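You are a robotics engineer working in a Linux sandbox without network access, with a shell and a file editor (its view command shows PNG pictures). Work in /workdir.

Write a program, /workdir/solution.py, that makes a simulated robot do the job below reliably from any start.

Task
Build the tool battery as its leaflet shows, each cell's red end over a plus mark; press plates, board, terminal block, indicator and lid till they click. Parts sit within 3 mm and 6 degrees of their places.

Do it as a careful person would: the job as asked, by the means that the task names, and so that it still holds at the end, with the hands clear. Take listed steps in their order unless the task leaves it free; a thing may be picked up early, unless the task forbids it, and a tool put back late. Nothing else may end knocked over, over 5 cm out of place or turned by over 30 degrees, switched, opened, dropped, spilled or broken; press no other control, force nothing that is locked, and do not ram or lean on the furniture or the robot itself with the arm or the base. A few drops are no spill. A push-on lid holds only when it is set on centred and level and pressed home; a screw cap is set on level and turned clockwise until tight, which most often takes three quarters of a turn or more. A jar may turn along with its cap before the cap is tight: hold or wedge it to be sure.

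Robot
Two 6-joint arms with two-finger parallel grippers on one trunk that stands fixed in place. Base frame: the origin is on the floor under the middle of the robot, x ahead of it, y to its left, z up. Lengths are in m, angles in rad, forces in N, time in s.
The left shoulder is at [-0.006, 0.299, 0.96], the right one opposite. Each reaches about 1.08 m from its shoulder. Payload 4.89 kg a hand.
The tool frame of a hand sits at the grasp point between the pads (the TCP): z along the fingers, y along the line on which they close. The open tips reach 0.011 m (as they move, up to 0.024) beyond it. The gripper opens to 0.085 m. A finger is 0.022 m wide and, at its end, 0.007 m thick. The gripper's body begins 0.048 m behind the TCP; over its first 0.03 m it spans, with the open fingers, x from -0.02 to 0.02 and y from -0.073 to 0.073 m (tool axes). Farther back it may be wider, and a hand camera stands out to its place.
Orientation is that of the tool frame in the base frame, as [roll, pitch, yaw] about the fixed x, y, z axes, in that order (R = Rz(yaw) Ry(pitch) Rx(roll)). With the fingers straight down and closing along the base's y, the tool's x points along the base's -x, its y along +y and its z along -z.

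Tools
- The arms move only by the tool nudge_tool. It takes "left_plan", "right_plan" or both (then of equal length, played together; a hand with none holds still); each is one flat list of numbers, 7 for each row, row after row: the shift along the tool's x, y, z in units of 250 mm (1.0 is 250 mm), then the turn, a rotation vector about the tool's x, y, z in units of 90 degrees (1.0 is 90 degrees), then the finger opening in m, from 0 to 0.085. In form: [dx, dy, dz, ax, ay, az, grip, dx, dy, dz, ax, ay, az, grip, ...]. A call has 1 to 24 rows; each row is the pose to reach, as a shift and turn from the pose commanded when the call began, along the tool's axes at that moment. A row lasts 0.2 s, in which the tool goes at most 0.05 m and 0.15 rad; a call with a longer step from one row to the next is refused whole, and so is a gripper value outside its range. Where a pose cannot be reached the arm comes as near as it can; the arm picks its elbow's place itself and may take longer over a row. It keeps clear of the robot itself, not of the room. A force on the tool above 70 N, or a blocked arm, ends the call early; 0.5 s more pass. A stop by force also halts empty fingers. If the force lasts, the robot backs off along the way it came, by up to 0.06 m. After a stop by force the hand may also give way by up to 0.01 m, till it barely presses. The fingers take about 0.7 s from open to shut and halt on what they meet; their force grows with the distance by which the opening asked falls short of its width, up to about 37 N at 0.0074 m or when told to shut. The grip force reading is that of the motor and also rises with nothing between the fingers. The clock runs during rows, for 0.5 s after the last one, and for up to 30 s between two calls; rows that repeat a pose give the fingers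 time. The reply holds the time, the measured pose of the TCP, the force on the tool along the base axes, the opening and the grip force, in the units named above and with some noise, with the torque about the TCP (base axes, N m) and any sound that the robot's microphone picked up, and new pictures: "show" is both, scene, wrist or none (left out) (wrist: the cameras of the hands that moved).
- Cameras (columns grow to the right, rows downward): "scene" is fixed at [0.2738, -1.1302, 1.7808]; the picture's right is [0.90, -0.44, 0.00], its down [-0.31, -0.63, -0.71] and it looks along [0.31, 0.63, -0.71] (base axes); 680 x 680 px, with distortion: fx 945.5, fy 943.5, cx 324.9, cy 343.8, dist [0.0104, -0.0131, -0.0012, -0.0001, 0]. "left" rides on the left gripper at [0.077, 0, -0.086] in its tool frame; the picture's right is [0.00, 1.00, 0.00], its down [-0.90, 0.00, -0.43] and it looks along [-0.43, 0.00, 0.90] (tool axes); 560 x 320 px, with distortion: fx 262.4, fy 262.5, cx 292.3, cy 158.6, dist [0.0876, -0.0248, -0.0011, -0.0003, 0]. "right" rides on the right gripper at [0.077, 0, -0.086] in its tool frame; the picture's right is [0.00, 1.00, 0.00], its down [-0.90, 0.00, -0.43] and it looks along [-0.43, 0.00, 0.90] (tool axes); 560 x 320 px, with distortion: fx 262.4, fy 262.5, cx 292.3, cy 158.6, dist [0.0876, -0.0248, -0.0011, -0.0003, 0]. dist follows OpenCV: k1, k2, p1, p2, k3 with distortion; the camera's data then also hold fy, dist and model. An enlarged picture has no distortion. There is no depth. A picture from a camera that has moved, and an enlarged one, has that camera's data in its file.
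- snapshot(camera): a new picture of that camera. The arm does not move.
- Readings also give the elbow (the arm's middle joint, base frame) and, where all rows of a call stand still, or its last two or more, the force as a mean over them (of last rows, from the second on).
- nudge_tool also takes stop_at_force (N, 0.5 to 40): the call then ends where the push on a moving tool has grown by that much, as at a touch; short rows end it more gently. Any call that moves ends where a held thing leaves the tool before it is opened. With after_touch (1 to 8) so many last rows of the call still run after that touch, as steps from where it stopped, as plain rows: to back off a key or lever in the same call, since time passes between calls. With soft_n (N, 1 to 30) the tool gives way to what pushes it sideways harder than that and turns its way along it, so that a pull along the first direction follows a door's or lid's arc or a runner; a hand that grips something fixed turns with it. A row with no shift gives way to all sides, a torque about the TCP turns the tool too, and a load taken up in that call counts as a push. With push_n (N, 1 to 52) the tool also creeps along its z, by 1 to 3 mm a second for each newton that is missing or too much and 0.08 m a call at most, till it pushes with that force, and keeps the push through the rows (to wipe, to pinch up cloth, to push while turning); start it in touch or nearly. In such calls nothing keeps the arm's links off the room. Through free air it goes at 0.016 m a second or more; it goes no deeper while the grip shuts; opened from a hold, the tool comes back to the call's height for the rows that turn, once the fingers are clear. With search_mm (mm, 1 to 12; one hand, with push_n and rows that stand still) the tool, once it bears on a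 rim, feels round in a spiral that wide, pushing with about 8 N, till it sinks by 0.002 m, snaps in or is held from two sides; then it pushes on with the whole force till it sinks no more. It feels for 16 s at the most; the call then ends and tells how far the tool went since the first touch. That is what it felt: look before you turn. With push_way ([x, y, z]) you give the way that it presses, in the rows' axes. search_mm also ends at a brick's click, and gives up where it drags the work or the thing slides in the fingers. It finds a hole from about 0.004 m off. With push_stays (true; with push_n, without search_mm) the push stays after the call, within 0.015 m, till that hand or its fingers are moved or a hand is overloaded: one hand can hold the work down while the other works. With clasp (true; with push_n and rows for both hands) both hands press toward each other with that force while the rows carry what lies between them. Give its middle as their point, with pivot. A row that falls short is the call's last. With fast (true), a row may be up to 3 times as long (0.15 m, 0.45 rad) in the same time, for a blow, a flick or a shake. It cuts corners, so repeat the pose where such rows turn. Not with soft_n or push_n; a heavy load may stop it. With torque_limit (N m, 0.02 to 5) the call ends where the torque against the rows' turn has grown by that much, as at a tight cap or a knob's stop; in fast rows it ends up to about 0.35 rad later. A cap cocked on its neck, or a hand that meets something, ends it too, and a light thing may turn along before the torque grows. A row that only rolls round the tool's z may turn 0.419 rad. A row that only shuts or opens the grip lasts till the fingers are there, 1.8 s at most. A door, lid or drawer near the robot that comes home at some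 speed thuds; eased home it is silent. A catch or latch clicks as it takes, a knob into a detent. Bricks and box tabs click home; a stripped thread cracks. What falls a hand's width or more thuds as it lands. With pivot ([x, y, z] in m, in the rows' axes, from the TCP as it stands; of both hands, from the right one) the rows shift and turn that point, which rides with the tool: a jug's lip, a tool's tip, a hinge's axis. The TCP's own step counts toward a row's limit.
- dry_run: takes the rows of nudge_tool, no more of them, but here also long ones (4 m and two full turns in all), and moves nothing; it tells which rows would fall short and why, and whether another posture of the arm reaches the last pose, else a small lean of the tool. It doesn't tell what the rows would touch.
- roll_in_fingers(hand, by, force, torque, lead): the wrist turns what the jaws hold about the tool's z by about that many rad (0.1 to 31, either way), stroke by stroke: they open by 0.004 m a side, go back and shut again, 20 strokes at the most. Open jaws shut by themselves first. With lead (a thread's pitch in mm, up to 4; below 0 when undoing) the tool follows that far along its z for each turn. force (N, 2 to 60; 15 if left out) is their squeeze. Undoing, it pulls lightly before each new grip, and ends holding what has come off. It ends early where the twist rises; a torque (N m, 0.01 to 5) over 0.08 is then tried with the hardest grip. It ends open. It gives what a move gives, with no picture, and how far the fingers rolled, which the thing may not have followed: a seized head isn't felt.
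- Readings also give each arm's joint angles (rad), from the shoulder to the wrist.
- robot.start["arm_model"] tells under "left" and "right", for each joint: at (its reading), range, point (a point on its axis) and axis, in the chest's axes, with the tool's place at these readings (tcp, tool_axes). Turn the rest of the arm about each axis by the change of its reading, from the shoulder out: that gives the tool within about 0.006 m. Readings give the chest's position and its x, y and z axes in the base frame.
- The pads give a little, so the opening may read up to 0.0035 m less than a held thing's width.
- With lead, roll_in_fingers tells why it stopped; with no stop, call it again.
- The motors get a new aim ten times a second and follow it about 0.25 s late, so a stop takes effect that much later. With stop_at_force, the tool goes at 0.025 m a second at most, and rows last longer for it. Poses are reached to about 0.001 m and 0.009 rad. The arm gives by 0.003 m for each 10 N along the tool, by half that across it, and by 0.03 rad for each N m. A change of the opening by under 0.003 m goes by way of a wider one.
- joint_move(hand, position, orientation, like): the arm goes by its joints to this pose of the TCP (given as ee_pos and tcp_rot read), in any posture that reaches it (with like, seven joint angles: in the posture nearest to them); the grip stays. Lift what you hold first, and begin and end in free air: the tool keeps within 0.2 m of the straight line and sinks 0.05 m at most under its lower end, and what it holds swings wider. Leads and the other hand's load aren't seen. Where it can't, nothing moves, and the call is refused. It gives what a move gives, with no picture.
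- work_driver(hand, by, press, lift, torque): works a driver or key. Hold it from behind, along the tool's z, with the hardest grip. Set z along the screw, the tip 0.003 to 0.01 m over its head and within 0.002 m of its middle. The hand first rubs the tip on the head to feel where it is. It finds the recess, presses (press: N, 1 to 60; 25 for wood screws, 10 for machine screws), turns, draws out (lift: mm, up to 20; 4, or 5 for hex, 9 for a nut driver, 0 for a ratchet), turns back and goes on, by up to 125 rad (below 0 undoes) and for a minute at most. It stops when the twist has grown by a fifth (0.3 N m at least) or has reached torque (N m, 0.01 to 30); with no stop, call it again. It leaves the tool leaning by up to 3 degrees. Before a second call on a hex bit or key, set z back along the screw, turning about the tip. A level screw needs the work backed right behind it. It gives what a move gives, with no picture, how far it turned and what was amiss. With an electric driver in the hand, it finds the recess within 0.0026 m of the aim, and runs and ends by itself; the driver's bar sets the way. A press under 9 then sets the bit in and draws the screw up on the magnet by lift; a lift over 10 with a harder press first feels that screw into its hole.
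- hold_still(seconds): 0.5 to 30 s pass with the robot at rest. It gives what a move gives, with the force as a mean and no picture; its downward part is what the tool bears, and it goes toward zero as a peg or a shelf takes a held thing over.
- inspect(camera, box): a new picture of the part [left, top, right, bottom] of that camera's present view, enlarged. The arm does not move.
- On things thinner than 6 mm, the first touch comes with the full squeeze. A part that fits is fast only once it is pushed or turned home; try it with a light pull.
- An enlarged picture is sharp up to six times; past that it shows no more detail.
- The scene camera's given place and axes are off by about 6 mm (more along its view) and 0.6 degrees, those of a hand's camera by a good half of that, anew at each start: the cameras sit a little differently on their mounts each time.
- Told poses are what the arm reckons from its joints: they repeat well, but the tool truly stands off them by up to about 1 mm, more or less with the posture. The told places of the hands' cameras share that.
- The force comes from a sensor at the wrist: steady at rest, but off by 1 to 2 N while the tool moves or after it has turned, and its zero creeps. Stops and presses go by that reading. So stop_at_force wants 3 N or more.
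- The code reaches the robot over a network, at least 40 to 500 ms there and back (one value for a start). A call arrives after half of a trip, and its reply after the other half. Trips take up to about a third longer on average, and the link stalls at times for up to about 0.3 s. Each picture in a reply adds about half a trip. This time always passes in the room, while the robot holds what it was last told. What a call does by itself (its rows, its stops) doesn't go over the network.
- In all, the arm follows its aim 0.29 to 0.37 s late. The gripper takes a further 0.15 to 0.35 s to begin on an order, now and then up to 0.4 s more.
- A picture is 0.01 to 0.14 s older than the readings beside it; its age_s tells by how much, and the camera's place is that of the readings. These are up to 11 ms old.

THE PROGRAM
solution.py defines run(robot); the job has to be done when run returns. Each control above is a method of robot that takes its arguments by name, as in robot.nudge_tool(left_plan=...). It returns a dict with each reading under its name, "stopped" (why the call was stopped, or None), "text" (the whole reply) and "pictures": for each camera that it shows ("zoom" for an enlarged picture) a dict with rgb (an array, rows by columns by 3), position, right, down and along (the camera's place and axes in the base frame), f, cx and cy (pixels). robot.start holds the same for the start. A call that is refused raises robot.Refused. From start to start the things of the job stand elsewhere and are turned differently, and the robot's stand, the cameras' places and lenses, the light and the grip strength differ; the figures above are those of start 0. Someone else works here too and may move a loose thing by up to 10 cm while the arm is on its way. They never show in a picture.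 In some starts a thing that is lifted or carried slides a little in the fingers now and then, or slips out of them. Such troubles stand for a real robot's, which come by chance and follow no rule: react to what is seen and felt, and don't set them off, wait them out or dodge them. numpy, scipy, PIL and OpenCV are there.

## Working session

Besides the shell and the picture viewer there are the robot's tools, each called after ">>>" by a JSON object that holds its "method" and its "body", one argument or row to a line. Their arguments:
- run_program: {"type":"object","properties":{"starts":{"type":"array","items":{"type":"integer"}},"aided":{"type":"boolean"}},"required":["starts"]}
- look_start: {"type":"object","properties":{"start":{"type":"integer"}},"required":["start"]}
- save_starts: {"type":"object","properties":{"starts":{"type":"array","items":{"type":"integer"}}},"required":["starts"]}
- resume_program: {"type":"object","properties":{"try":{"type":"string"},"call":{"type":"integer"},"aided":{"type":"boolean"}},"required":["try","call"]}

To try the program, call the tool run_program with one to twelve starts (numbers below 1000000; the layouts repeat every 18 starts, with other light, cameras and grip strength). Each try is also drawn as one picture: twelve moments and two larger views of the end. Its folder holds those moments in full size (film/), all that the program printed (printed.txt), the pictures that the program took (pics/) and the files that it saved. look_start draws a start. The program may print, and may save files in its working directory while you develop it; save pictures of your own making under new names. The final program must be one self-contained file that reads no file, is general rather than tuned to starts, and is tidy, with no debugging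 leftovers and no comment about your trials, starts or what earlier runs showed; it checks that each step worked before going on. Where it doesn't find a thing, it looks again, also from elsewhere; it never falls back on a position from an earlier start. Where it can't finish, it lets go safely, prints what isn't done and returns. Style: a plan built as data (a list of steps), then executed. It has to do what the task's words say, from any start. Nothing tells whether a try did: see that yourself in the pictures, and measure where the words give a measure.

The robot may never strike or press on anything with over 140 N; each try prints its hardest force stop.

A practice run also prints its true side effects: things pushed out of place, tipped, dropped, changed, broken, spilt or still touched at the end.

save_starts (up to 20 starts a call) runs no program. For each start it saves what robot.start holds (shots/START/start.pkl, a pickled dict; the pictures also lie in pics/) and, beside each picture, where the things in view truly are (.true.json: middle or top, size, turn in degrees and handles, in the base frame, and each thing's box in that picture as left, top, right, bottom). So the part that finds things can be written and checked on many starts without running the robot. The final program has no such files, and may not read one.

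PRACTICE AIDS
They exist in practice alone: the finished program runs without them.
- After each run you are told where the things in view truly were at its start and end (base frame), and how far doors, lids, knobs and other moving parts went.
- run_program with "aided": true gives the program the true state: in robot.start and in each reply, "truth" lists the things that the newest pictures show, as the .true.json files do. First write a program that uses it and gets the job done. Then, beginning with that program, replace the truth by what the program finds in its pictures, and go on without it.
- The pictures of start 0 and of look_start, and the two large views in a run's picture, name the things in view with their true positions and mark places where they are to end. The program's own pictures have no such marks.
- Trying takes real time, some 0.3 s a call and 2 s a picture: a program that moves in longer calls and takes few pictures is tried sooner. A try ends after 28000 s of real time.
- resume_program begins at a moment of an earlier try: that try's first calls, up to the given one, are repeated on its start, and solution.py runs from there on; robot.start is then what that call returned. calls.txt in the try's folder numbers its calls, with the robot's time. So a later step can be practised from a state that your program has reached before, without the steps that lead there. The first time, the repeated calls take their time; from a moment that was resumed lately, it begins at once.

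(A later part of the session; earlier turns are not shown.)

```bash
cd /workdir && cat mk.sh && wc -l src/*.py && cat dev/debug.py && cat src/p1*.py src/p2*.py
```

```text
cd /workdir; cat src/p*.py dev/debug.py > solution.py; python3 -m py_compile solution.py
  125 src/p1_geometry.py
  262 src/p2_shapes.py
  353 src/p3_vision.py
  165 src/p4_arm.py
  103 src/p5_plan.py
  427 src/p6_bench.py
  505 src/p7_job.py
 1940 total


import pickle as _pk, time as _time, re as _re
_n = [0]
_log = open('log.txt', 'w')
_calls = [0]
def _fmt(v):
    if isinstance(v, np.ndarray) and v.shape == (4, 4):
        return '<%.1f %.1f %.1f|%.1f %.1f %.1f>' % (*(v[:3, 3] * 1e3), *(turn_of(v[:3, :3]) / DEG))
    if isinstance(v, np.ndarray): return '[' + ' '.join('%.2g' % x if abs(x) < 10 else '%.0f' % x for x in v.ravel().round(2)) + ']'
    if isinstance(v, (float, np.floating)): return '%.2f' % v
    return str(v)
def note(*a, view=None, items=()):
    tag = ''
    if view is not None:
        _n[0] += 1; tag = f' v{_n[0]}'
        d = {k: v for k, v in view.__dict__.items() if k not in ('maps', 'soft', 'camera', 'rgb')}
        _pk.dump((d, cv2.imencode('.png', view.rgb)[1], view.camera.error, view.camera.bench_colour, [(s.name if s.name != 'pack' else [(m.name, P) for m, P in s.members], T) for s, T in items]), open(f'v{_n[0]}.pkl', 'wb'))
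    if a[0] == '==': tag += f' call{_calls[0]}'
    print(_re.sub(r'(?<![\d])0\.(\d)', r'.\1', _re.sub(r'-?(?<![\d])0\.0(?!\d)', '0', ' '.join(map(_fmt, a)))) + tag, file=_log, flush=True)
def extra(arm):
    return ' / '.join(l for l in arm.reply['text'].split('\n') if not l.startswith(('left_', 'right_', 'time', 'chest', 'right joints', 'left joints')))
class _Counted:
    def __init__(s, r): s._r = r; s.start = r.start; s.Refused = r.Refused
    def __getattr__(s, k):
        def f(**kw):
            r = getattr(s._r, k)(**kw); _calls[0] += 1
            return r
        return f
_run = run
def run(robot):
    t = _time.time()
    _run(_Counted(robot))
    print('real', round(_time.time() - t), 'cpu', round(_time.process_time()))

def _dump(job, step, troubled):
    b = job.bench
    def P(p): return (p.shape.name, p.pose, p.sure, p.built)
    ih = job.in_hand and (job.in_hand[0].side, job.in_hand[1].__dict__, job.in_hand[2])
    S = dict(step=step.name, troubled=troubled, parts=[P(p) for p in b.parts], phantoms=[P(p) for p in b.phantoms], height=b.height, extent=b.extent,
             sought=job.sought and (b.parts.index(job.sought) if job.sought in b.parts else P(job.sought)), in_hand=ih,
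             arms=[dict(aim=a.aim, opening=a.opening, clicks=a.clicks, lens={k: v for k, v in a.lens.items() if k != 'rgb'}, cam=a.camera.__dict__) for a in (job.arm, job.helper)],
             model=job.arm.robot.start['arm_model'])
    _pk.dump(S, open(f'state{_calls[0]}.pkl', 'wb'))
_attempt, _recover = Job.attempt, Job.recover
Job.attempt = lambda s, step: (_dump(s, step, False), note(' try', f'call{_calls[0]}'), _attempt(s, step))[-1]
Job.recover = lambda s, step: (_dump(s, step, True), _recover(s, step))[-1]
"""Builds the tool battery of the leaflet.

The parts are found by fitting their shapes to the pictures of a hand camera,
which is first calibrated on the pack shell. PLAN lists the steps. Each one
picks a part, measures it in the fingers against its seat, sets it in under a
force limit, presses it home where it has to click, and checks the result.
"""
from contextlib import suppress
from dataclasses import dataclass, replace
from functools import cached_property, lru_cache
from itertools import islice, product

import cv2
import numpy as np
from numpy.linalg import inv, norm
from scipy import ndimage
from scipy.spatial.transform import Rotation

MM = 0.001
DEG = np.pi / 180
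BENCH = 0.74
AREA = (0.52, 1.16, -0.82, 0.26)
X, Y, Z = np.eye(3)


# ---------------------------------------------------------------- geometry

def unit(v):
    v = np.asarray(v, float)
    return v / np.maximum(norm(v, axis=-1, keepdims=True), 1e-12)


def pose(position=(0, 0, 0), axes=np.eye(3)):
    T = np.eye(4)
    T[:3, :3], T[:3, 3] = axes, position
    return T


def turn(vector):
    return cv2.Rodrigues(np.asarray(vector, float))[0]


def turn_of(axes):
    return Rotation.from_matrix(axes).as_rotvec()


def at(x, y, z, yaw=0):
    """A level pose from millimetres and degrees."""
    return pose(np.array([x, y, z]) * MM, turn(Z * yaw * DEG))


def apply(T, points):
    return points @ T[:3, :3].T + T[:3, 3]


def moved(T, shift=(0, 0, 0), spin=(0, 0, 0), about=None):
    """T turned about a point (its own origin if none), then shifted, in base axes."""
    about = T[:3, 3] if about is None else about
    R = turn(spin)
    return pose(about + R @ (T[:3, 3] - about) + shift, R @ T[:3, :3])


def angle(a, b):
    return np.arctan2(norm(np.cross(a, b)), a @ b)


def swing(a, b):
    """The shortest turn that takes direction a to direction b."""
    return unit(np.cross(a, b)) * angle(a, b)


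def span(reach, step):
    count = int(round(reach / step))
    return np.arange(-count, count + 1) * step


def lattice(reach, step, first=X, second=Y):
    return np.array([a * first + b * second for a, b in product(span(reach, step), repeat=2)])


def cube(reach, step):
    return np.array(list(product(span(reach, step), repeat=3)))


def ray_hits(start, way, boxes):
    """Where each ray enters and leaves each box, in lengths of its way."""
    way = np.where(abs(way) < 1e-9, 1e-9, way).astype(np.float32)
    start = np.broadcast_to(start, way.shape).astype(np.float32)
    enter, leave = -np.inf, np.inf
    for k in range(3):
        a, b = ((boxes[:, k, end].astype(np.float32) - start[:, k, None]) / way[:, k, None] for end in (0, 1))
        enter, leave = np.maximum(enter, np.minimum(a, b)), np.minimum(leave, np.maximum(a, b))
    return enter, leave


def hidden(points, eye, boxes):
    enter, leave = ray_hits(points, eye - points, boxes)
    return ((enter < leave) & (leave > 0) & (enter < 1)).any(1)


def box_array(boxes):
    return np.array([box[:6] for box in boxes], float).reshape(-1, 3, 2) * MM


def grown(boxes, by):
    return boxes + np.array([-by, by])


def box_distance(points, boxes):
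    """The least distance between some points and some boxes, up to 3 cm; below zero inside."""
    near = 0.03
    points = points[((points > boxes[:, :, 0].min(0) - near) & (points < boxes[:, :, 1].max(0) + near)).all(1)]
    out = np.maximum(boxes[None, :, :, 0] - points[:, None], points[:, None] - boxes[None, :, :, 1])
    return (norm(np.maximum(out, 0), axis=2) + np.minimum(out.max(2), 0)).min(initial=near)


def box_points(boxes, step):
    """Points on the faces of boxes."""
    points = []
    for box in boxes:
        grid = np.array(list(product(*(np.linspace(a, b, int((b - a) / step) + 2) for a, b in box))))
        points.append(grid[(np.isclose(grid, box[:, 0]) | np.isclose(grid, box[:, 1])).any(1)])
    return np.vstack(points)


# ---------------------------------------------------------------- the parts' shapes, in millimetres

# Paints as shade() gives them; "any" is a face whose colour tells nothing.
PAINT = dict(bench=(-0.2, 0, 0), any=(0, 0, 0), teal=(-0.15, -0.59, -0.26), red=(-0.42, 0.66, 0.48),
             blue=(-0.45, -0.27, -0.55), orange=(-0.38, 0.43, 0.68), green=(-0.55, -0.5, 0.2),
             gold=(-0.3, -0.05, 0.55), black=(-0.9, 0, -0.03), grey=(-0.58, -0.02, -0.06),
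             hole=(-1.4, 0, 0), white=(0.2, 0.02, 0.04), copper=(-0.3, 0.14, 0.24), lamp=(-0.65, -0.2, 0.12),
             wood=(-0.22, 0.16, 0.34))


def shade(rgb):
    """Colours as brightness and two tints, all relative to the bench."""
    r, g, b = np.moveaxis(np.log((np.asarray(rgb, np.float32) + 8) / 133), -1, 0)
    return np.stack([(r + g + b) / 3, (r - g) * 0.707, (r + g - 2 * b) * 0.408], -1)


def likeness(seen, wanted):
    slack = 0.1 + 0.3 * norm(wanted[..., 1:], axis=-1)
    off = (seen - wanted) ** 2
    return np.exp(-0.5 * (off[..., 0] / 0.36 ** 2 + (off[..., 1] + off[..., 2]) / slack ** 2))


def frame(x0, x1, y0, y1, z, trim=0):
    return [((x0 + trim, y, z), (x1 - trim, y, z)) for y in (y0, y1)] + \
           [((x, y0 + trim, z), (x, y1 - trim, z)) for x in (x0, x1)]


def posts(x0, x1, y0, y1, z0, z1):
    return [((x, y, z0), (x, y, z1)) for x in (x0, x1) for y in (y0, y1)]


def patch(x, y, half_x, half_y):
    return x - half_x, x + half_x, y - half_y, y + half_y


def walls(x, outer, inner, z0, z1, paint):
    (a, b), (c, d) = outer, inner
    return [(x - a, x - c, -b, b, z0, z1, paint), (x + c, x + a, -b, b, z0, z1, paint),
            (x - a, x + a, -b, -d, z0, z1, paint), (x - a, x + a, d, b, z0, z1, paint)]


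def socket_lines(x, outer, inner, floor, lip, top):
    return (frame(*patch(x, 0, *outer), top, 3) + frame(*patch(x, 0, *outer), floor, 3)
            + frame(*patch(x, 0, *inner), floor, 1) + frame(*patch(x, 0, *inner), lip, 1))


class Shape:
    """Painted boxes for colour and bulk, and lines where a picture shows edges."""

    def __init__(self, name, key, boxes, lines, two_way=False):
        self.name, self.key, self.two_way = name, key, two_way
        self.boxes = box_array(boxes)
        self.paints = np.array([list(PAINT).index(box[6]) for box in boxes])
        self.solids = grown(self.boxes[np.ptp(self.boxes, axis=2).min(1) > 0.9 * MM], -0.3 * MM)
        self.bulk = self.solids
        self.bounds = np.stack([self.boxes[:, :, 0].min(0), self.boxes[:, :, 1].max(0)], 1)[None]
        self.middle, self.size = self.bounds[0].mean(1), np.ptp(self.bounds[0], axis=1)
        self.radius = norm(self.size) / 2
        self.blob = min(np.sort(self.size)[1] / 2.2, self.radius / 3)
        self.corners = np.array(list(product(*self.bounds[0])))
        points, ways = [], []
        for a, b in np.array(lines, float) * MM:
            count = max(1, int(norm(b - a) / np.clip(self.radius / 30, MM, 8 * MM)))
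            points += [a + (b - a) * (k + 0.5) / count for k in range(count)]
            ways += [unit(b - a)] * count
        self.points, self.ways = np.array(points), np.array(ways)

    @cached_property
    def skin(self):
        return box_points(self.solids, 7 * MM)

    def outline(self, eye):
        """The edge points seen from an eye, and the edges' directions there."""
        seen = ~hidden(self.points, eye, self.solids)
        return self.points[seen], self.ways[seen]

    def spots(self, eye, count):
        """Points over and just round the part as an eye sees it, and their paints."""
        halo = grown(self.bounds, 4 * MM)
        aims = halo[0, :, 0] + np.ptp(halo[0], axis=1) * (np.arange(count)[:, None] * [0.81917, 0.67104, 0.5497] % 1)
        enter, leave = ray_hits(eye, aims - eye, self.boxes)
        enter = np.where(enter < leave, enter, np.inf)
        hit = np.isfinite(enter.min(1))
        depth = np.where(hit, enter.min(1), 1)
        return eye + (aims - eye) * depth[:, None], np.where(hit, self.paints[enter.argmin(1)], 0)


class Cell(Shape):
    """A cylinder along x, with its red end at +x."""

    def __init__(self):
        cuts = ((8.7, 3.5), (6.7, 6.7), (3.5, 8.7))
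        boxes = [(x0, x1, -a, a, -b, b, paint) for a, b in cuts
                 for x0, x1, paint in ((-32.5, 21.7, 'teal'), (21.7, 32.5, 'red'))]
        super().__init__('cell', 'teal', boxes, [((-30, 0, 0), (27, 0, 0))])

    def outline(self, eye):
        radius = 9.1 * MM
        facing = np.arctan2(eye[2], eye[1])
        limb = np.arccos(min(1, radius / norm(eye[1:])))
        points = [self.points + radius * np.array([0, np.cos(a), np.sin(a)]) for a in (facing - limb, facing + limb)]
        arc = facing + np.linspace(-0.85, 0.85, 21) * limb
        out = np.stack([0 * arc, np.cos(arc), np.sin(arc)], 1)
        points.append(21.7 * MM * X + radius * out)
        for end, length, rounding in ((-1, 32.5 * MM, 0.7 * MM), (1, 32 * MM, 1.3 * MM)):
            beyond = eye[0] * end - length
            side = -1 if beyond > 0 else 1
            rim = end * (length - rounding) * X + side * (radius - rounding) * out
            graze = unit(np.cross(np.cross(X, out), eye - rim))
            graze *= np.sign((graze * (end * X + side * out)).sum(1))[:, None]
            points.append(rim + rounding * graze)
            if beyond > 0.3 * norm(eye):
                points += [end * 32.4 * MM * X + half * 6.95 * MM * out for half in (-1, 1)]
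        return np.vstack(points), np.vstack([self.ways] * 2 + [np.cross(X, out)] * (len(points) - 2))


class Pack(Shape):
    """The parts that are built in so far, each with its pose on the shell."""

    def __init__(self, members):
        self.members = members
        boxes = [(*np.sort(np.round(T[:3, :3]) @ box + T[:3, 3:]).ravel() / MM, list(PAINT)[paint])
                 for shape, T in members for box, paint in zip(shape.boxes, shape.paints)]
        super().__init__('pack', 'black', boxes, frame(-61, 61, -42, 42, 0))

    def outline(self, eye):
        outlines = [shape.outline(apply(inv(T), eye)) for shape, T in self.members]
        points = np.vstack([apply(T, own) for (_, T), (own, _) in zip(self.members, outlines)])
        ways = np.vstack([own @ T[:3, :3].T for (_, T), (_, own) in zip(self.members, outlines)])
        owner = np.repeat(range(len(outlines)), [len(own) for own, _ in outlines])
        seen = np.ones(len(points), bool)
        for k, (shape, T) in reversed(list(enumerate(self.members))):
            others, back = seen & (owner != k), inv(T)
            seen[others] = ~hidden(apply(back, points[others]), apply(back, eye), shape.solids)
        return points[seen], ways[seen]


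def shell_shape():
    boxes = walls(0, (61, 42), (57, 38.2), 0, 22, 'black') + [(-57, 57, -38, 38, 0, 3.5, 'grey')]
    boxes += [(*patch(x, 0, 1.5, 32.5), 3.5, 22 if abs(x) > 50 else 13.5, 'black') for x in range(-55, 56, 22)]
    lines = frame(-61, 61, -42, 42, 22, 6) + frame(-61, 61, -42, 42, 0, 6)
    for side, paint in ((-1, 'red'), (1, 'blue')):
        band = patch(0, side * 40.43, 30.15, 1.8)
        boxes.append((*band, 12, 22.45, paint))
        lines += frame(*band, 22.45)
        for slot in range(-2, 3):
            bar, stem = patch(22 * slot, 22 * side, 4.5, 1.28), patch(22 * slot, 22 * side, 1.28, 4.5)
            plus = (slot % 2 == 0) == (side < 0)
            for mark in (bar, stem) if plus else (bar,):
                boxes.append((*mark, 3.5, 3.9, 'red' if plus else 'blue'))
                lines += frame(*mark, 3.9)
    return Shape('shell', 'black', boxes, lines)


def plate_shape(paint):
    """The copper strips are on the +y face."""
    body = (-56, 56, -2, 2)
    boxes = [(*body, 0, 39, paint), (-48, 48, 2, 2.1, 4, 35, 'any')]
    boxes += [(x - 4.5, x + 4.5, 2, 2.2, 4, 35, 'copper') for x in range(-44, 45, 22)]
    ends = [((x, y, z), (x, y + 0.25, z)) for x in (-56, 56) for y in np.arange(-1, 1, 0.25) for z in (0.3, 38.7)]
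    return Shape(paint + ' plate', paint, boxes, frame(*body, 38.7) + frame(*body, 0.3) + posts(*body, 1, 38) + ends)


def spacer_shape():
    boxes = [(-56.5, 56.5, -32.5, 32.5, 4.7, 7.1, 'white')]
    boxes += [(*patch(x, 0, 3.5, 32.5), 0, 4.7, 'white') for x in range(-33, 34, 22)]
    lines = frame(-56.5, 56.5, -32.5, 32.5, 4.7) + frame(-56.5, 56.5, -32.5, 32.5, 7.1)[:2]
    for x in range(-55, 56, 22):
        rib = patch(x, 0, 1.5, 32.5)
        boxes += [(*rib, 7.1, 15, 'white'), (*patch(x, 0, 0.7, 32.5), 15, 16.8, 'white')]
        lines += frame(*rib, 7.1)[2:] + frame(*rib, 15)[2:] + posts(*rib, 8, 15) + frame(*rib, 16)[:2]
    return Shape('spacer', 'white', boxes, lines, two_way=True)


def cover_shape():
    sheet = (-56.4, 56.4, -37.3, 37.3)
    boxes = [(*sheet, 5.6, 8, 'black'), (-37, 37, -32.5, 32.5, 0, 5.6, 'black')]
    lines = frame(*sheet, 8) + frame(*sheet, 5.6)
    for x, outer, inner, paint in ((-7, (38, 26), (35.4, 23.5), 'black'), (45, (9.9, 16.85), (7.3, 14.3), 'orange')):
        boxes += walls(x, outer, inner, 8, 16.4, paint)
        lines += socket_lines(x, outer, inner, 8, 15.6, 17)
    return Shape('cover', 'black', boxes, lines)


def board_shape():
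    boxes = [(-35, 35, -23, 23, 0, 2, 'blue'), (-12.7, 8.7, -11, 11, 2, 9, 'white')]
    lines = frame(-35, 35, -23, 23, 2) + frame(-35, 35, -23, 23, 0)
    for x, outer, inner in ((22, (9.1, 17.15), (7.3, 15.3)), (-26, (7.15, 15.15), (5.35, 13.3))):
        boxes += walls(x, outer, inner, 2, 6, 'white')
        lines += socket_lines(x, outer, inner, 2, 5.4, 6.4)
    for y in range(-10, 11, 5):
        boxes.append((*patch(-1.7, y, 10.6, 1.05), 9, 14.8, 'white'))
        lines += frame(*patch(-1.7, y, 10.6, 1.05), 14.8)
    return Shape('board', 'blue', boxes, lines)


def block_shape(name, paint, half, shoulder, top, marks, mark_paint):
    body = patch(0, 0, *half)
    boxes = [(*body, 0, shoulder, paint), (*patch(0, 0, half[0] - 0.8, half[1] - 0.8), 0, top - 0.1, paint)]
    lines = frame(*body, shoulder) + frame(*body, 0.8) + posts(*body, 1, shoulder - 1)
    for mark in marks:
        boxes.append((*mark, top - 0.1, top, mark_paint))
        lines += frame(*mark, top)
    return Shape(name, paint, boxes, lines, two_way=True)


def lid_shape():
    boxes = walls(0, (61, 42), (58, 39), 0, 41, 'grey') + [(-60, 60, -41, 41, 40, 42.8, 'grey')]
    boxes += walls(0, (58, 39), (57.9, 38.9), 0.5, 40, 'black') + [(-58, 58, -39, 39, 39.9, 40, 'black')]
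    lines = frame(-61, 61, -41.9, 41.9, 41, 4) + frame(-61, 61, -41.9, 41.9, 0, 4) + frame(-58, 58, -39, 39, 0, 2)
    for hole in (patch(-33, 0, 6.25, 14.25), patch(15, 0, 8.25, 16.2), patch(45, 0, 8.35, 15.4)):
        boxes.append((*hole, 42.8, 42.9, 'hole'))
        lines += frame(*hole, 42.8) + frame(*hole, 40)
    for y in (-22.2, 22.2):
        rail = patch(5, y, 29.5, 2.7)
        boxes.append((*rail, 42.8, 53, 'black'))
        lines += frame(*rail, 42.8) + frame(*rail, 53)
    return Shape('lid', 'grey', boxes, lines)


def leaflet_shape():
    """The bottom row of the leaflet, from the middle of its foot; it is sought by its second picture."""
    last = (76, 177, 11, 77)
    pictures = ((-178, -124, 30, 66), (-62, 10, 22, 74), last)
    boxes = [(-210, 210, 0, 92, -2, 0, 'white')] + [(*picture, 0, 0.1, 'black') for picture in pictures]
    lines = frame(*last, 0.1) + frame(-201, 201, 7, 92, 0) + frame(-210, 210, 0, 92, 0) + frame(-101, 50, 7, 92, 0)[2:]
    shape = Shape('leaflet', 'black', boxes, lines)
    shape.middle, shape.bulk = np.array([-26, 48, 0]) * MM, box_array([(-212, 212, -5, 300, -25, 1)])
    return shape


def stand_shape():
    """The plates' stand; its slots lie 20 mm to either side."""
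    boxes, lines = [(-46, 46, -40.5, 40.5, 0, 5, 'any')], frame(-46, 46, -40.5, 40.5, 0)
    for block in ((-46, 46, -40.5, -22.4), (-46, 46, -17.6, 17.6), (-46, 46, 22.4, 40.5)):
        boxes.append((*block, 5, 16, 'wood'))
        lines += frame(*block, 16)
    return Shape('plate stand', 'wood', boxes, lines, two_way=True)


def rack_shape():
    boxes, lines = [(-37, 37, -91, 91, 0, 6, 'wood')], frame(-37, 37, -91, 91, 6) + frame(-37, 37, -91, 91, 0)
    for x, place, y in product((-26, 26), range(-72, 73, 36), (-11, 11)):
        boxes.append((*patch(x, place + y, 4, 2), 6, 13, 'wood'))
    return Shape('cell rack', 'wood', boxes, lines, two_way=True)


SHELL, CELL, SPACER, COVER, BOARD, LID = shell_shape(), Cell(), spacer_shape(), cover_shape(), board_shape(), lid_shape()
RED_PLATE, BLUE_PLATE = plate_shape('red'), plate_shape('blue')
LEAFLET, STAND, RACK = leaflet_shape(), stand_shape(), rack_shape()
CATCH = block_shape('catch', 'orange', (7, 14), 23.3, 25, [patch(0, 0, 6.1, 13.1)], 'orange')
INDICATOR = block_shape('indicator', 'white', (5, 13), 18.3, 19.2,
                        [patch(0, y, 2.55, 1.9) for y in (-8.4, -2.8, 2.8, 8.4)], 'lamp')
TERMINAL = block_shape('terminal block', 'green', (7, 15), 25.2, 26.2,
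                       [patch(0, y, 7, 1) for y in (-10.2, -3.4, 3.4, 10.2)], 'gold')
# Poses, relative to the true one, in which a part looks nearly the same.
LOOKALIKES = {SPACER: (at(-22, 0, 0), at(22, 0, 0)), COVER: (at(0, 0, 0, 180), at(-14, 0, 0, 180)),
              BOARD: (at(-2, 0, 0, 180),), LID: (at(0, 0, 0, 180), at(10, 0, 0, 180))}
LEAFLET_REST = pose([0, 0, 5 * MM], turn(X * 60 * DEG))
STAND_HEIGHT, RACK_HEIGHT = 5 * MM, 15 * MM
```

```bash
cd /workdir && cat src/p3*.py
```

```text
# ---------------------------------------------------------------- seeing

def tip_reach(gap):
    """How far the finger tips stand beyond the TCP at an opening."""
    return np.sqrt((57.2 * MM) ** 2 - (gap / 2 - 5.7 * MM) ** 2) - 32.9 * MM


def finger_boxes(gap):
    """The fingers and their links, in the tool frame."""
    half, tip = gap / 2 / MM, tip_reach(gap) / MM
    pieces = ((11, half, half + 7, tip - 20, tip), (11, half, half + 12, tip - 38, tip - 20),
              (14, half, half + 22, tip - 55, tip - 38), (20, min(half, 5 + half / 3), half + 31, -78, tip - 48),
              (20, 0, 38, -78, -56))
    return box_array([(-x, x, *sorted((side * y0, side * y1)), z0, z1)
                      for x, y0, y1, z0, z1 in pieces for side in (-1, 1)])


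class Camera:
    """What is learnt of a hand camera: its error on the mount and its colour cast."""
    MOUNT = pose([0.0765, 0, -0.0858], np.column_stack([Y, unit([-0.9035, 0, -0.4286]), unit([-0.4286, 0, 0.9035])]))

    def __init__(self):
        self.error = np.eye(4)
        self.bench_colour = np.full(3, 125.0)

    def balance(self, views):
        pixels = np.vstack([view.rgb[::4, ::4].reshape(-1, 3) for view in views]).astype(float)
        plain = np.ptp(pixels, axis=1) < 0.35 * pixels.max(1)
        self.bench_colour = np.median(pixels[plain], axis=0)


class View:
    """An enlarged picture of a hand camera."""

    def __init__(self, picture, camera, tool, gap):
        self.rgb, self.camera, self.tool = picture['rgb'], camera, tool
        self.fingers = grown(finger_boxes(gap), 0.8 * MM)
        self.focal, self.centre = picture['f'], np.array([picture['cx'], picture['cy']])
        self.soft = cv2.GaussianBlur(np.sqrt(self.rgb.astype(np.float32) + 5), (0, 0), 0.8)
        self.maps = {}

    @property
    def pose(self):
        return self.tool @ Camera.MOUNT @ self.camera.error

    @property
    def eye(self):
        return self.pose[:3, 3]

    def project(self, points):
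        local = apply(inv(self.pose), points)
        return local[..., :2] / np.maximum(local[..., 2:], 0.01) * self.focal + self.centre

    def inside(self, pixels):
        rows, columns = self.rgb.shape[:2]
        return (pixels[..., 0] > 2) & (pixels[..., 1] > 2) & (pixels[..., 0] < columns - 3) & (pixels[..., 1] < rows - 3)

    def shows(self, points, screens=()):
        """Which points lie in the picture, behind neither the fingers nor a screen (pose, boxes)."""
        seen = self.inside(self.project(points))
        for T, boxes in [(self.tool, self.fingers), *screens]:
            back = inv(T)
            seen[seen] = ~hidden(apply(back, points[seen]), apply(back, self.eye), boxes)
        return seen

    def pixel_size(self, point):
        return norm(point - self.eye) / self.focal

    def colours(self):
        if 'colours' not in self.maps:
            self.maps['colours'] = shade((self.soft ** 2 - 5) * 125 / self.camera.bench_colour)
        return self.maps['colours']

    def painted(self, key):
        """How much each pixel looks like a paint; white has to be brighter than what lies round it."""
        if key not in self.maps:
            self.maps[key] = likeness(self.colours(), np.array(PAINT[key]))
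            if key == 'white':
                bright = cv2.cvtColor(self.rgb, cv2.COLOR_RGB2GRAY)
                self.maps[key] *= np.clip(8 * (bright / (cv2.medianBlur(bright, 121) + np.float32(1)) - 1.03), 0, 1)
        return self.maps[key]

    def grain(self, blur):
        """The direction of the edges, as a doubled angle, spread over some pixels."""
        blur = max(0.5, round(2 * blur) / 2)
        if blur not in self.maps:
            gx, gy = (cv2.Sobel(self.soft, cv2.CV_32F, dx, 1 - dx, scale=0.125) for dx in (1, 0))
            xx, yy, xy = (gx * gx).sum(2), (gy * gy).sum(2), (gx * gy).sum(2)
            field = np.dstack([yy - xx, -2 * xy]) / (xx + yy + 0.2 ** 2)[..., None]
            self.maps[blur] = cv2.GaussianBlur(field, (0, 0), blur) * np.float32(np.hypot(1, blur / 2.5))
        return self.maps[blur]

    def find_edges(self, points, ways, reach):
        """For each edge point: the nearest edge in the picture, its normal, and a weight."""
        pixels = self.project(points)
        along = unit(self.project(points + ways * MM) - pixels)
        normal = along[:, ::-1] * [1, -1]
        steps = span(reach + 1, 0.5)
        rays = pixels[:, None] + normal[:, None] * steps[:, None]
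        profile = sum(sample(self.soft, rays + k * along[:, None]) for k in (-1.5, 0, 1.5)) / 3
        slope = norm(profile[:, 2:] - profile[:, :-2], axis=2)
        before, here, after, steps = slope[:, :-2], slope[:, 1:-1], slope[:, 2:], steps[2:-2]
        merit = here * (here > before) * (here >= after) * np.exp(-(steps / reach) ** 2)
        best = np.arange(len(points)), merit.argmax(1)
        a, b, c = before[best], here[best], after[best]
        offset = steps[best[1]] + np.clip(0.25 * (a - c) / np.minimum(a - 2 * b + c, -1e-6), -0.5, 0.5)
        return pixels + normal * offset[:, None], normal, np.minimum(b, 1) * (merit[best] > 0.12)


def sample(image, pixels):
    return cv2.remap(image, pixels.astype(np.float32), None, cv2.INTER_LINEAR, borderMode=cv2.BORDER_REPLICATE)


def visible_outline(shape, T, view, screens=(), most=None):
    points, ways = shape.outline(apply(inv(T), view.eye))
    every = 1 if most is None else len(points) // most + 1
    points, ways = points[::every], ways[::every]
    seen = view.shows(apply(T, points), screens)
    return points[seen], ways[seen], len(points)


def agreement(shape, T, views, shifts=np.zeros((1, 3)), blur=0, screens=()):
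    """How well the pictures bear out a part at T plus each shift: by edges, and by colours."""
    edges, shown, share = np.zeros(len(shifts)), 0, 0
    alike, counts = np.zeros((len(shifts), len(PAINT))), np.zeros(len(PAINT))
    for view in views:
        points, ways, total = visible_outline(shape, T, view, screens, 110 if len(shifts) > 1 else None)
        if len(points) < 0.15 * total + 1:
            continue
        points, ways = apply(T, points), ways @ T[:3, :3].T
        u, v = unit(view.project(points + ways * MM) - view.project(points)).T
        grain = sample(view.grain(blur / view.pixel_size(T[:3, 3])), view.project(points + shifts[:, None]))
        edges += grain[..., 0] @ (u * u - v * v) + grain[..., 1] @ (2 * u * v)
        shown, share = shown + len(points), share + len(points) / total
        points, paints = shape.spots(apply(inv(T), view.eye), 200 if len(shifts) > 1 else 900)
        points = apply(T, points)
        seen = view.shows(points, screens)
        if seen.any():
            colours = sample(view.colours(), view.project(points[seen] + shifts[:, None]))
            member = np.eye(len(PAINT))[paints[seen]]
            fits = likeness(colours, np.array(list(PAINT.values()))[paints[seen]])
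            apart = (paints[seen] == 0) * 0.85 * (1 - likeness(colours, np.array(PAINT[shape.key]))) ** 2
            alike += np.maximum(fits, apart) @ member
            counts += member.sum(0)
    weight = np.sqrt(counts) * ([0.7, 0] + [1] * (len(PAINT) - 2))
    return (edges / max(shown, 1) * min(1, share / 0.4),
            alike / np.maximum(counts, 1) @ weight / max(weight.sum(), 1))


def merit(*args, **options):
    edges, colours = agreement(*args, **options)
    return np.sqrt(np.maximum(edges, 0.02) * colours)


def best(fits):
    return max(fits, key=lambda fit: fit[0])


def search(shape, poses, views, shifts, blur, screens=()):
    """Each pose at its best shift, as (merit, pose), the best first."""
    found = []
    for T in poses:
        merits = merit(shape, T, views, shifts, blur, screens)
        found.append((merits.max(), moved(T, shifts[merits.argmax()])))
    return sorted(found, key=lambda item: -item[0])


def robust_step(misfit, state, slack, scale):
    """One robust Gauss-Newton step; slack tells how far each unknown may stray from zero."""
    now, weight = misfit(state)
    free = np.flatnonzero(slack)
    slope = np.column_stack([(misfit(state + 1e-5 * np.eye(len(state))[k])[0] - now) / 1e-5 for k in free])
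    prior, step = (1.5 / slack[free]) ** 2, np.zeros(len(free))
    for _ in range(10):
        w = weight / (1 + ((now + slope @ step) / scale) ** 2)
        step = -np.linalg.solve(slope.T @ (slope * w[:, None]) + np.diag(prior), slope.T @ (w * now) + prior * state[free])
    state = state.copy()
    state[free] += step
    return state


def edge_matches(shape, T, views, reach, screens=()):
    matches = []
    for view in views:
        points, ways, _ = visible_outline(shape, T, view, screens)
        if len(points) > 5:
            matches.append((view, points, *view.find_edges(apply(T, points), ways @ T[:3, :3].T, reach)))
    return matches


def edge_misfit(matches, T):
    return (np.concatenate([((view.project(apply(T, points)) - pixels) * normal).sum(1)
                            for view, points, pixels, normal, _ in matches]),
            np.concatenate([match[4] for match in matches]))


ON_LEVEL = np.array([5 * MM, 5 * MM, 0, 0, 0, 5 * DEG])
ANY_WAY = np.array([5 * MM, 5 * MM, 5 * MM, 8 * DEG, 8 * DEG, 8 * DEG])


def refine(shape, T, views, slack=ON_LEVEL, screens=(), axes=None, reaches=(4, 3, 2, 2)):
    """Fits a part's edges to the pictures; it may shift and turn in the frame axes by slack."""
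    axes = pose(apply(T, shape.middle)) if axes is None else axes

    def posed(state):
        return moved(T, axes[:3, :3] @ state[:3], axes[:3, :3] @ state[3:], axes[:3, 3])

    state = np.zeros(6)
    for reach in reaches:
        matches = edge_matches(shape, posed(state), views, reach, screens)
        if matches:
            state = robust_step(lambda s: edge_misfit(matches, posed(s)), state, slack, reach / 3)
    return posed(state)


def track(shape, T, views, reach=4 * MM, twist=4 * DEG, slack=ON_LEVEL, screens=()):
    """The best level fit of a part near where it is thought to be, as (merit, pose)."""
    step = reach / 4
    poses = [moved(T, spin=Z * a, about=apply(T, shape.middle)) for a in span(twist, min(twist, 1.5 * step / shape.radius))]
    T = search(shape, poses, views, lattice(reach, step), step / 2, screens)[0][1]
    T = refine(shape, T, views, slack, screens)
    return merit(shape, T, views, screens=screens)[0], T


def track_far(shape, T, views):
    """The best level fit of something that may have been moved by a hand's breadth."""
    poses = [moved(T, spin=Z * a) for a in span(45 * DEG, 5 * DEG)]
    rough = search(shape, poses, views, lattice(0.12, 5 * MM), 2.5 * MM)
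    return best(track(shape, T, views, 6 * MM, 5 * DEG) for _, T in rough[:3])


def track_freely(shape, T, views, screens=()):
    """The best fit of a part that may also lie higher or tilted; it takes views from several sides."""
    for step in (3 * MM, 3 * MM, 2 * MM, 2 * MM, MM):
        spins = np.vstack([0 * X, np.eye(3), -np.eye(3), 2 * np.eye(3), -2 * np.eye(3)]) * step / shape.radius
        poses = [moved(T, spin=spin, about=apply(T, shape.middle)) for spin in spins]
        T = search(shape, poses, views, cube(2 * step, step), step / 2, screens)[0][1]
    T = refine(shape, T, views, ANY_WAY, screens)
    if shape is CELL:
        side = unit(np.cross(Z, T[:3, 0]))
        T = pose(T[:3, 3], np.column_stack([T[:3, 0], side, np.cross(T[:3, 0], side)]))
    return merit(shape, T, views, screens=screens)[0], T


def track_held(shape, T, view, slid):
    """The best fit of a part in the fingers; one that has slid may also have swung about the closing line."""
    across, pads = view.tool[:3, 1], apply(view.tool, Z * 0.018)
    along = unit(np.cross(across, Z))
    axes = pose(pads, np.column_stack([along, across, np.cross(along, across)]))
    starts = [T]
    for step in (2 * MM, MM) if slid else ():
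        poses = [moved(starts[-1], spin=across * a, about=pads) for a in span(6, 1) * min(4 * DEG, step / shape.radius)]
        starts.append(search(shape, poses, [view], lattice(5 * step, step, along, Z), step / 3)[0][1])
    slack = np.array([4 * MM, MM, 3 * MM * slid, 0.3 * DEG * slid, 5 * DEG * slid, DEG])
    fits = [refine(shape, P, [view], slack, axes=axes, reaches=(6, 4, 3, 2, 2)) for P in starts[::2]]
    return best((merit(shape, P, [view])[0] - 0.04 * k, P) for k, P in enumerate(fits))


def calibrate(camera, views, shell):
    """Finds the camera's error from several views of the empty shell; gives the shell's pose."""
    matches = []
    for view in views:
        T = track(SHELL, shell, [view], 10 * MM, 3 * DEG)[1]
        lifts = [moved(T, unit(view.eye - T[:3, 3]) * by) for by in span(9 * MM, 3 * MM)]
        T = search(SHELL, lifts, [view], lattice(3 * MM, 0.75 * MM), 0.4 * MM)[0][1]
        T = refine(SHELL, T, [view], ANY_WAY, reaches=(5, 4, 3, 2))
        if merit(SHELL, T, [view])[0] > 0.45:
            matches += edge_matches(SHELL, T, [view], 2)
    if len(matches) < 3:
        return shell

    def misfit(state):
        camera.error = pose(state[:3], turn(state[3:6]))
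        return edge_misfit(matches, moved(shell, state[6:9], state[9:]))

    slack = np.array([6 * MM] * 3 + [DEG] * 3 + [10 * MM, 10 * MM, 0.5 * MM, 0.1 * DEG, 0.1 * DEG, 3 * DEG])
    state = np.zeros(12)
    for scale in (20, 5, 2, 1, 1):
        state = robust_step(misfit, state, slack, scale)
    misfit(state)
    return moved(shell, state[6:9], Z * state[11])


def bench_grid(step, height):
    xs, ys = np.arange(*AREA[:2], step), np.arange(*AREA[2:], step)
    return np.stack([*np.meshgrid(xs, ys, indexing='ij'), np.full((len(xs), len(ys)), height)], -1)


def likely_spots(key, size, height, views, screens):
    """Points of the bench near which the pictures show a paint and some edges, the likeliest first."""
    step = 3 * MM
    grid = bench_grid(step, height)
    sums = np.zeros((*grid.shape[:2], 3), np.float32)
    for view in views:
        pixels = view.project(grid)
        seen = view.shows(grid.reshape(-1, 3), screens).reshape(grid.shape[:2])
        alike = view.painted(key)
        busy = cv2.GaussianBlur(norm(view.grain(0), axis=2), (0, 0), 2.5)
        sums += sample(np.dstack([alike * busy, alike, np.ones_like(busy)]), pixels) * seen[..., None]
    sums /= np.maximum(sums[..., 2:], 1)
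    around = cv2.GaussianBlur(sums[..., 1], (0, 0), 4 * size / step)
    heat = cv2.GaussianBlur(sums[..., 0], (0, 0), size / step) * (1 - around) ** 2
    peaks = (heat == cv2.dilate(heat, np.ones((7, 7)))) & (heat > max(0.2 * heat.max(), 0.01))
    return grid[peaks][np.argsort(-heat[peaks])]


def paint_clouds(key, size, floor, views, screens, twins):
    """Points over the bench where two or more pictures show a paint, the likeliest first; twins are known to bear it."""
    step = 4 * MM
    grid = bench_grid(step, floor)[:, :, None] + np.arange(2 * MM, 0.09, step)[:, None] * Z
    points = grid.reshape(-1, 3)
    alike = [sample(view.painted(key), view.project(grid.reshape(len(grid), -1, 3))).ravel() for view in views]
    least, count = np.ones(len(points)), np.zeros(len(points))
    for view, shown in zip(views, alike):
        seen = sum(alike) > 0.6
        seen[seen] = view.shows(points[seen], screens)
        beyond = view.eye + 2 * (points[seen] - view.eye)
        least[seen] = np.minimum(least[seen], shown[seen]) * np.where(view.shows(beyond, twins), 1, 0.6)
        count += seen
    heat = ndimage.gaussian_filter((least * (count > 1)).reshape(grid.shape[:3]), size / step, mode='constant')
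    peaks = (heat == ndimage.maximum_filter(heat, 5)) & (heat > max(0.2 * heat.max(), 0.01))
    return grid[peaks][np.argsort(-heat[peaks])]


def find_tilted(shape, spot, views, screens):
    """The best fits of a part that leans on something, with its middle near a spot."""
    step = np.clip(shape.radius / 9, 2.5 * MM, 6 * MM)
    tilts = [Y * a for a in span(90, 18)] + [X * a for a in span(90, 18) if a and shape is not CELL]
    turns = [turn(Z * yaw * DEG) @ turn(tilt * DEG) for tilt in tilts for yaw in range(0, 180 if shape.two_way else 360, 15)]
    rough = search(shape, [pose(spot - R @ shape.middle, R) for R in turns], views, cube(3 * step, step), 0.7 * step, screens)
    return [track_freely(shape, T, views, screens) for _, T in rough[:4]]


def find_at(shape, rest, spot, views, screens):
    """The best fit of a part that lies as in rest, turned any way, with its middle near a spot."""
    views = [view for view in views if view.shows(spot + lattice(0.03, 0.03), screens).any()]
    T = moved(rest, (spot - apply(rest, shape.middle)) * [1, 1, 0])
    step = np.clip(shape.radius / 12, 2 * MM, 5 * MM)
    yaws = np.arange(0, 180 if shape.two_way and rest[2, 2] > 0.9 else 360, 10) * DEG
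    if shape is LEAFLET:
        yaws = (span(24, 2) - 90) * DEG
    shifts = lattice((8 if shape is LID else 5) * step, step)
    rough = search(shape, [moved(T, spin=Z * a, about=spot) for a in yaws], views, shifts, step / 2, screens)
    if rough[0][0] < 0.3:
        return rough[0]

    def closely(poses):
        return [track(shape, T, views, 1.2 * step, 6 * DEG, screens=screens) for T in poses]

    fit = best(closely(T for score, T in rough[:4] if score >= 0.75 * rough[0][0]))
    return best([fit] + closely(fit[1] @ T for T in LOOKALIKES.get(shape, ()) if rest[2, 2] > 0.9))
```

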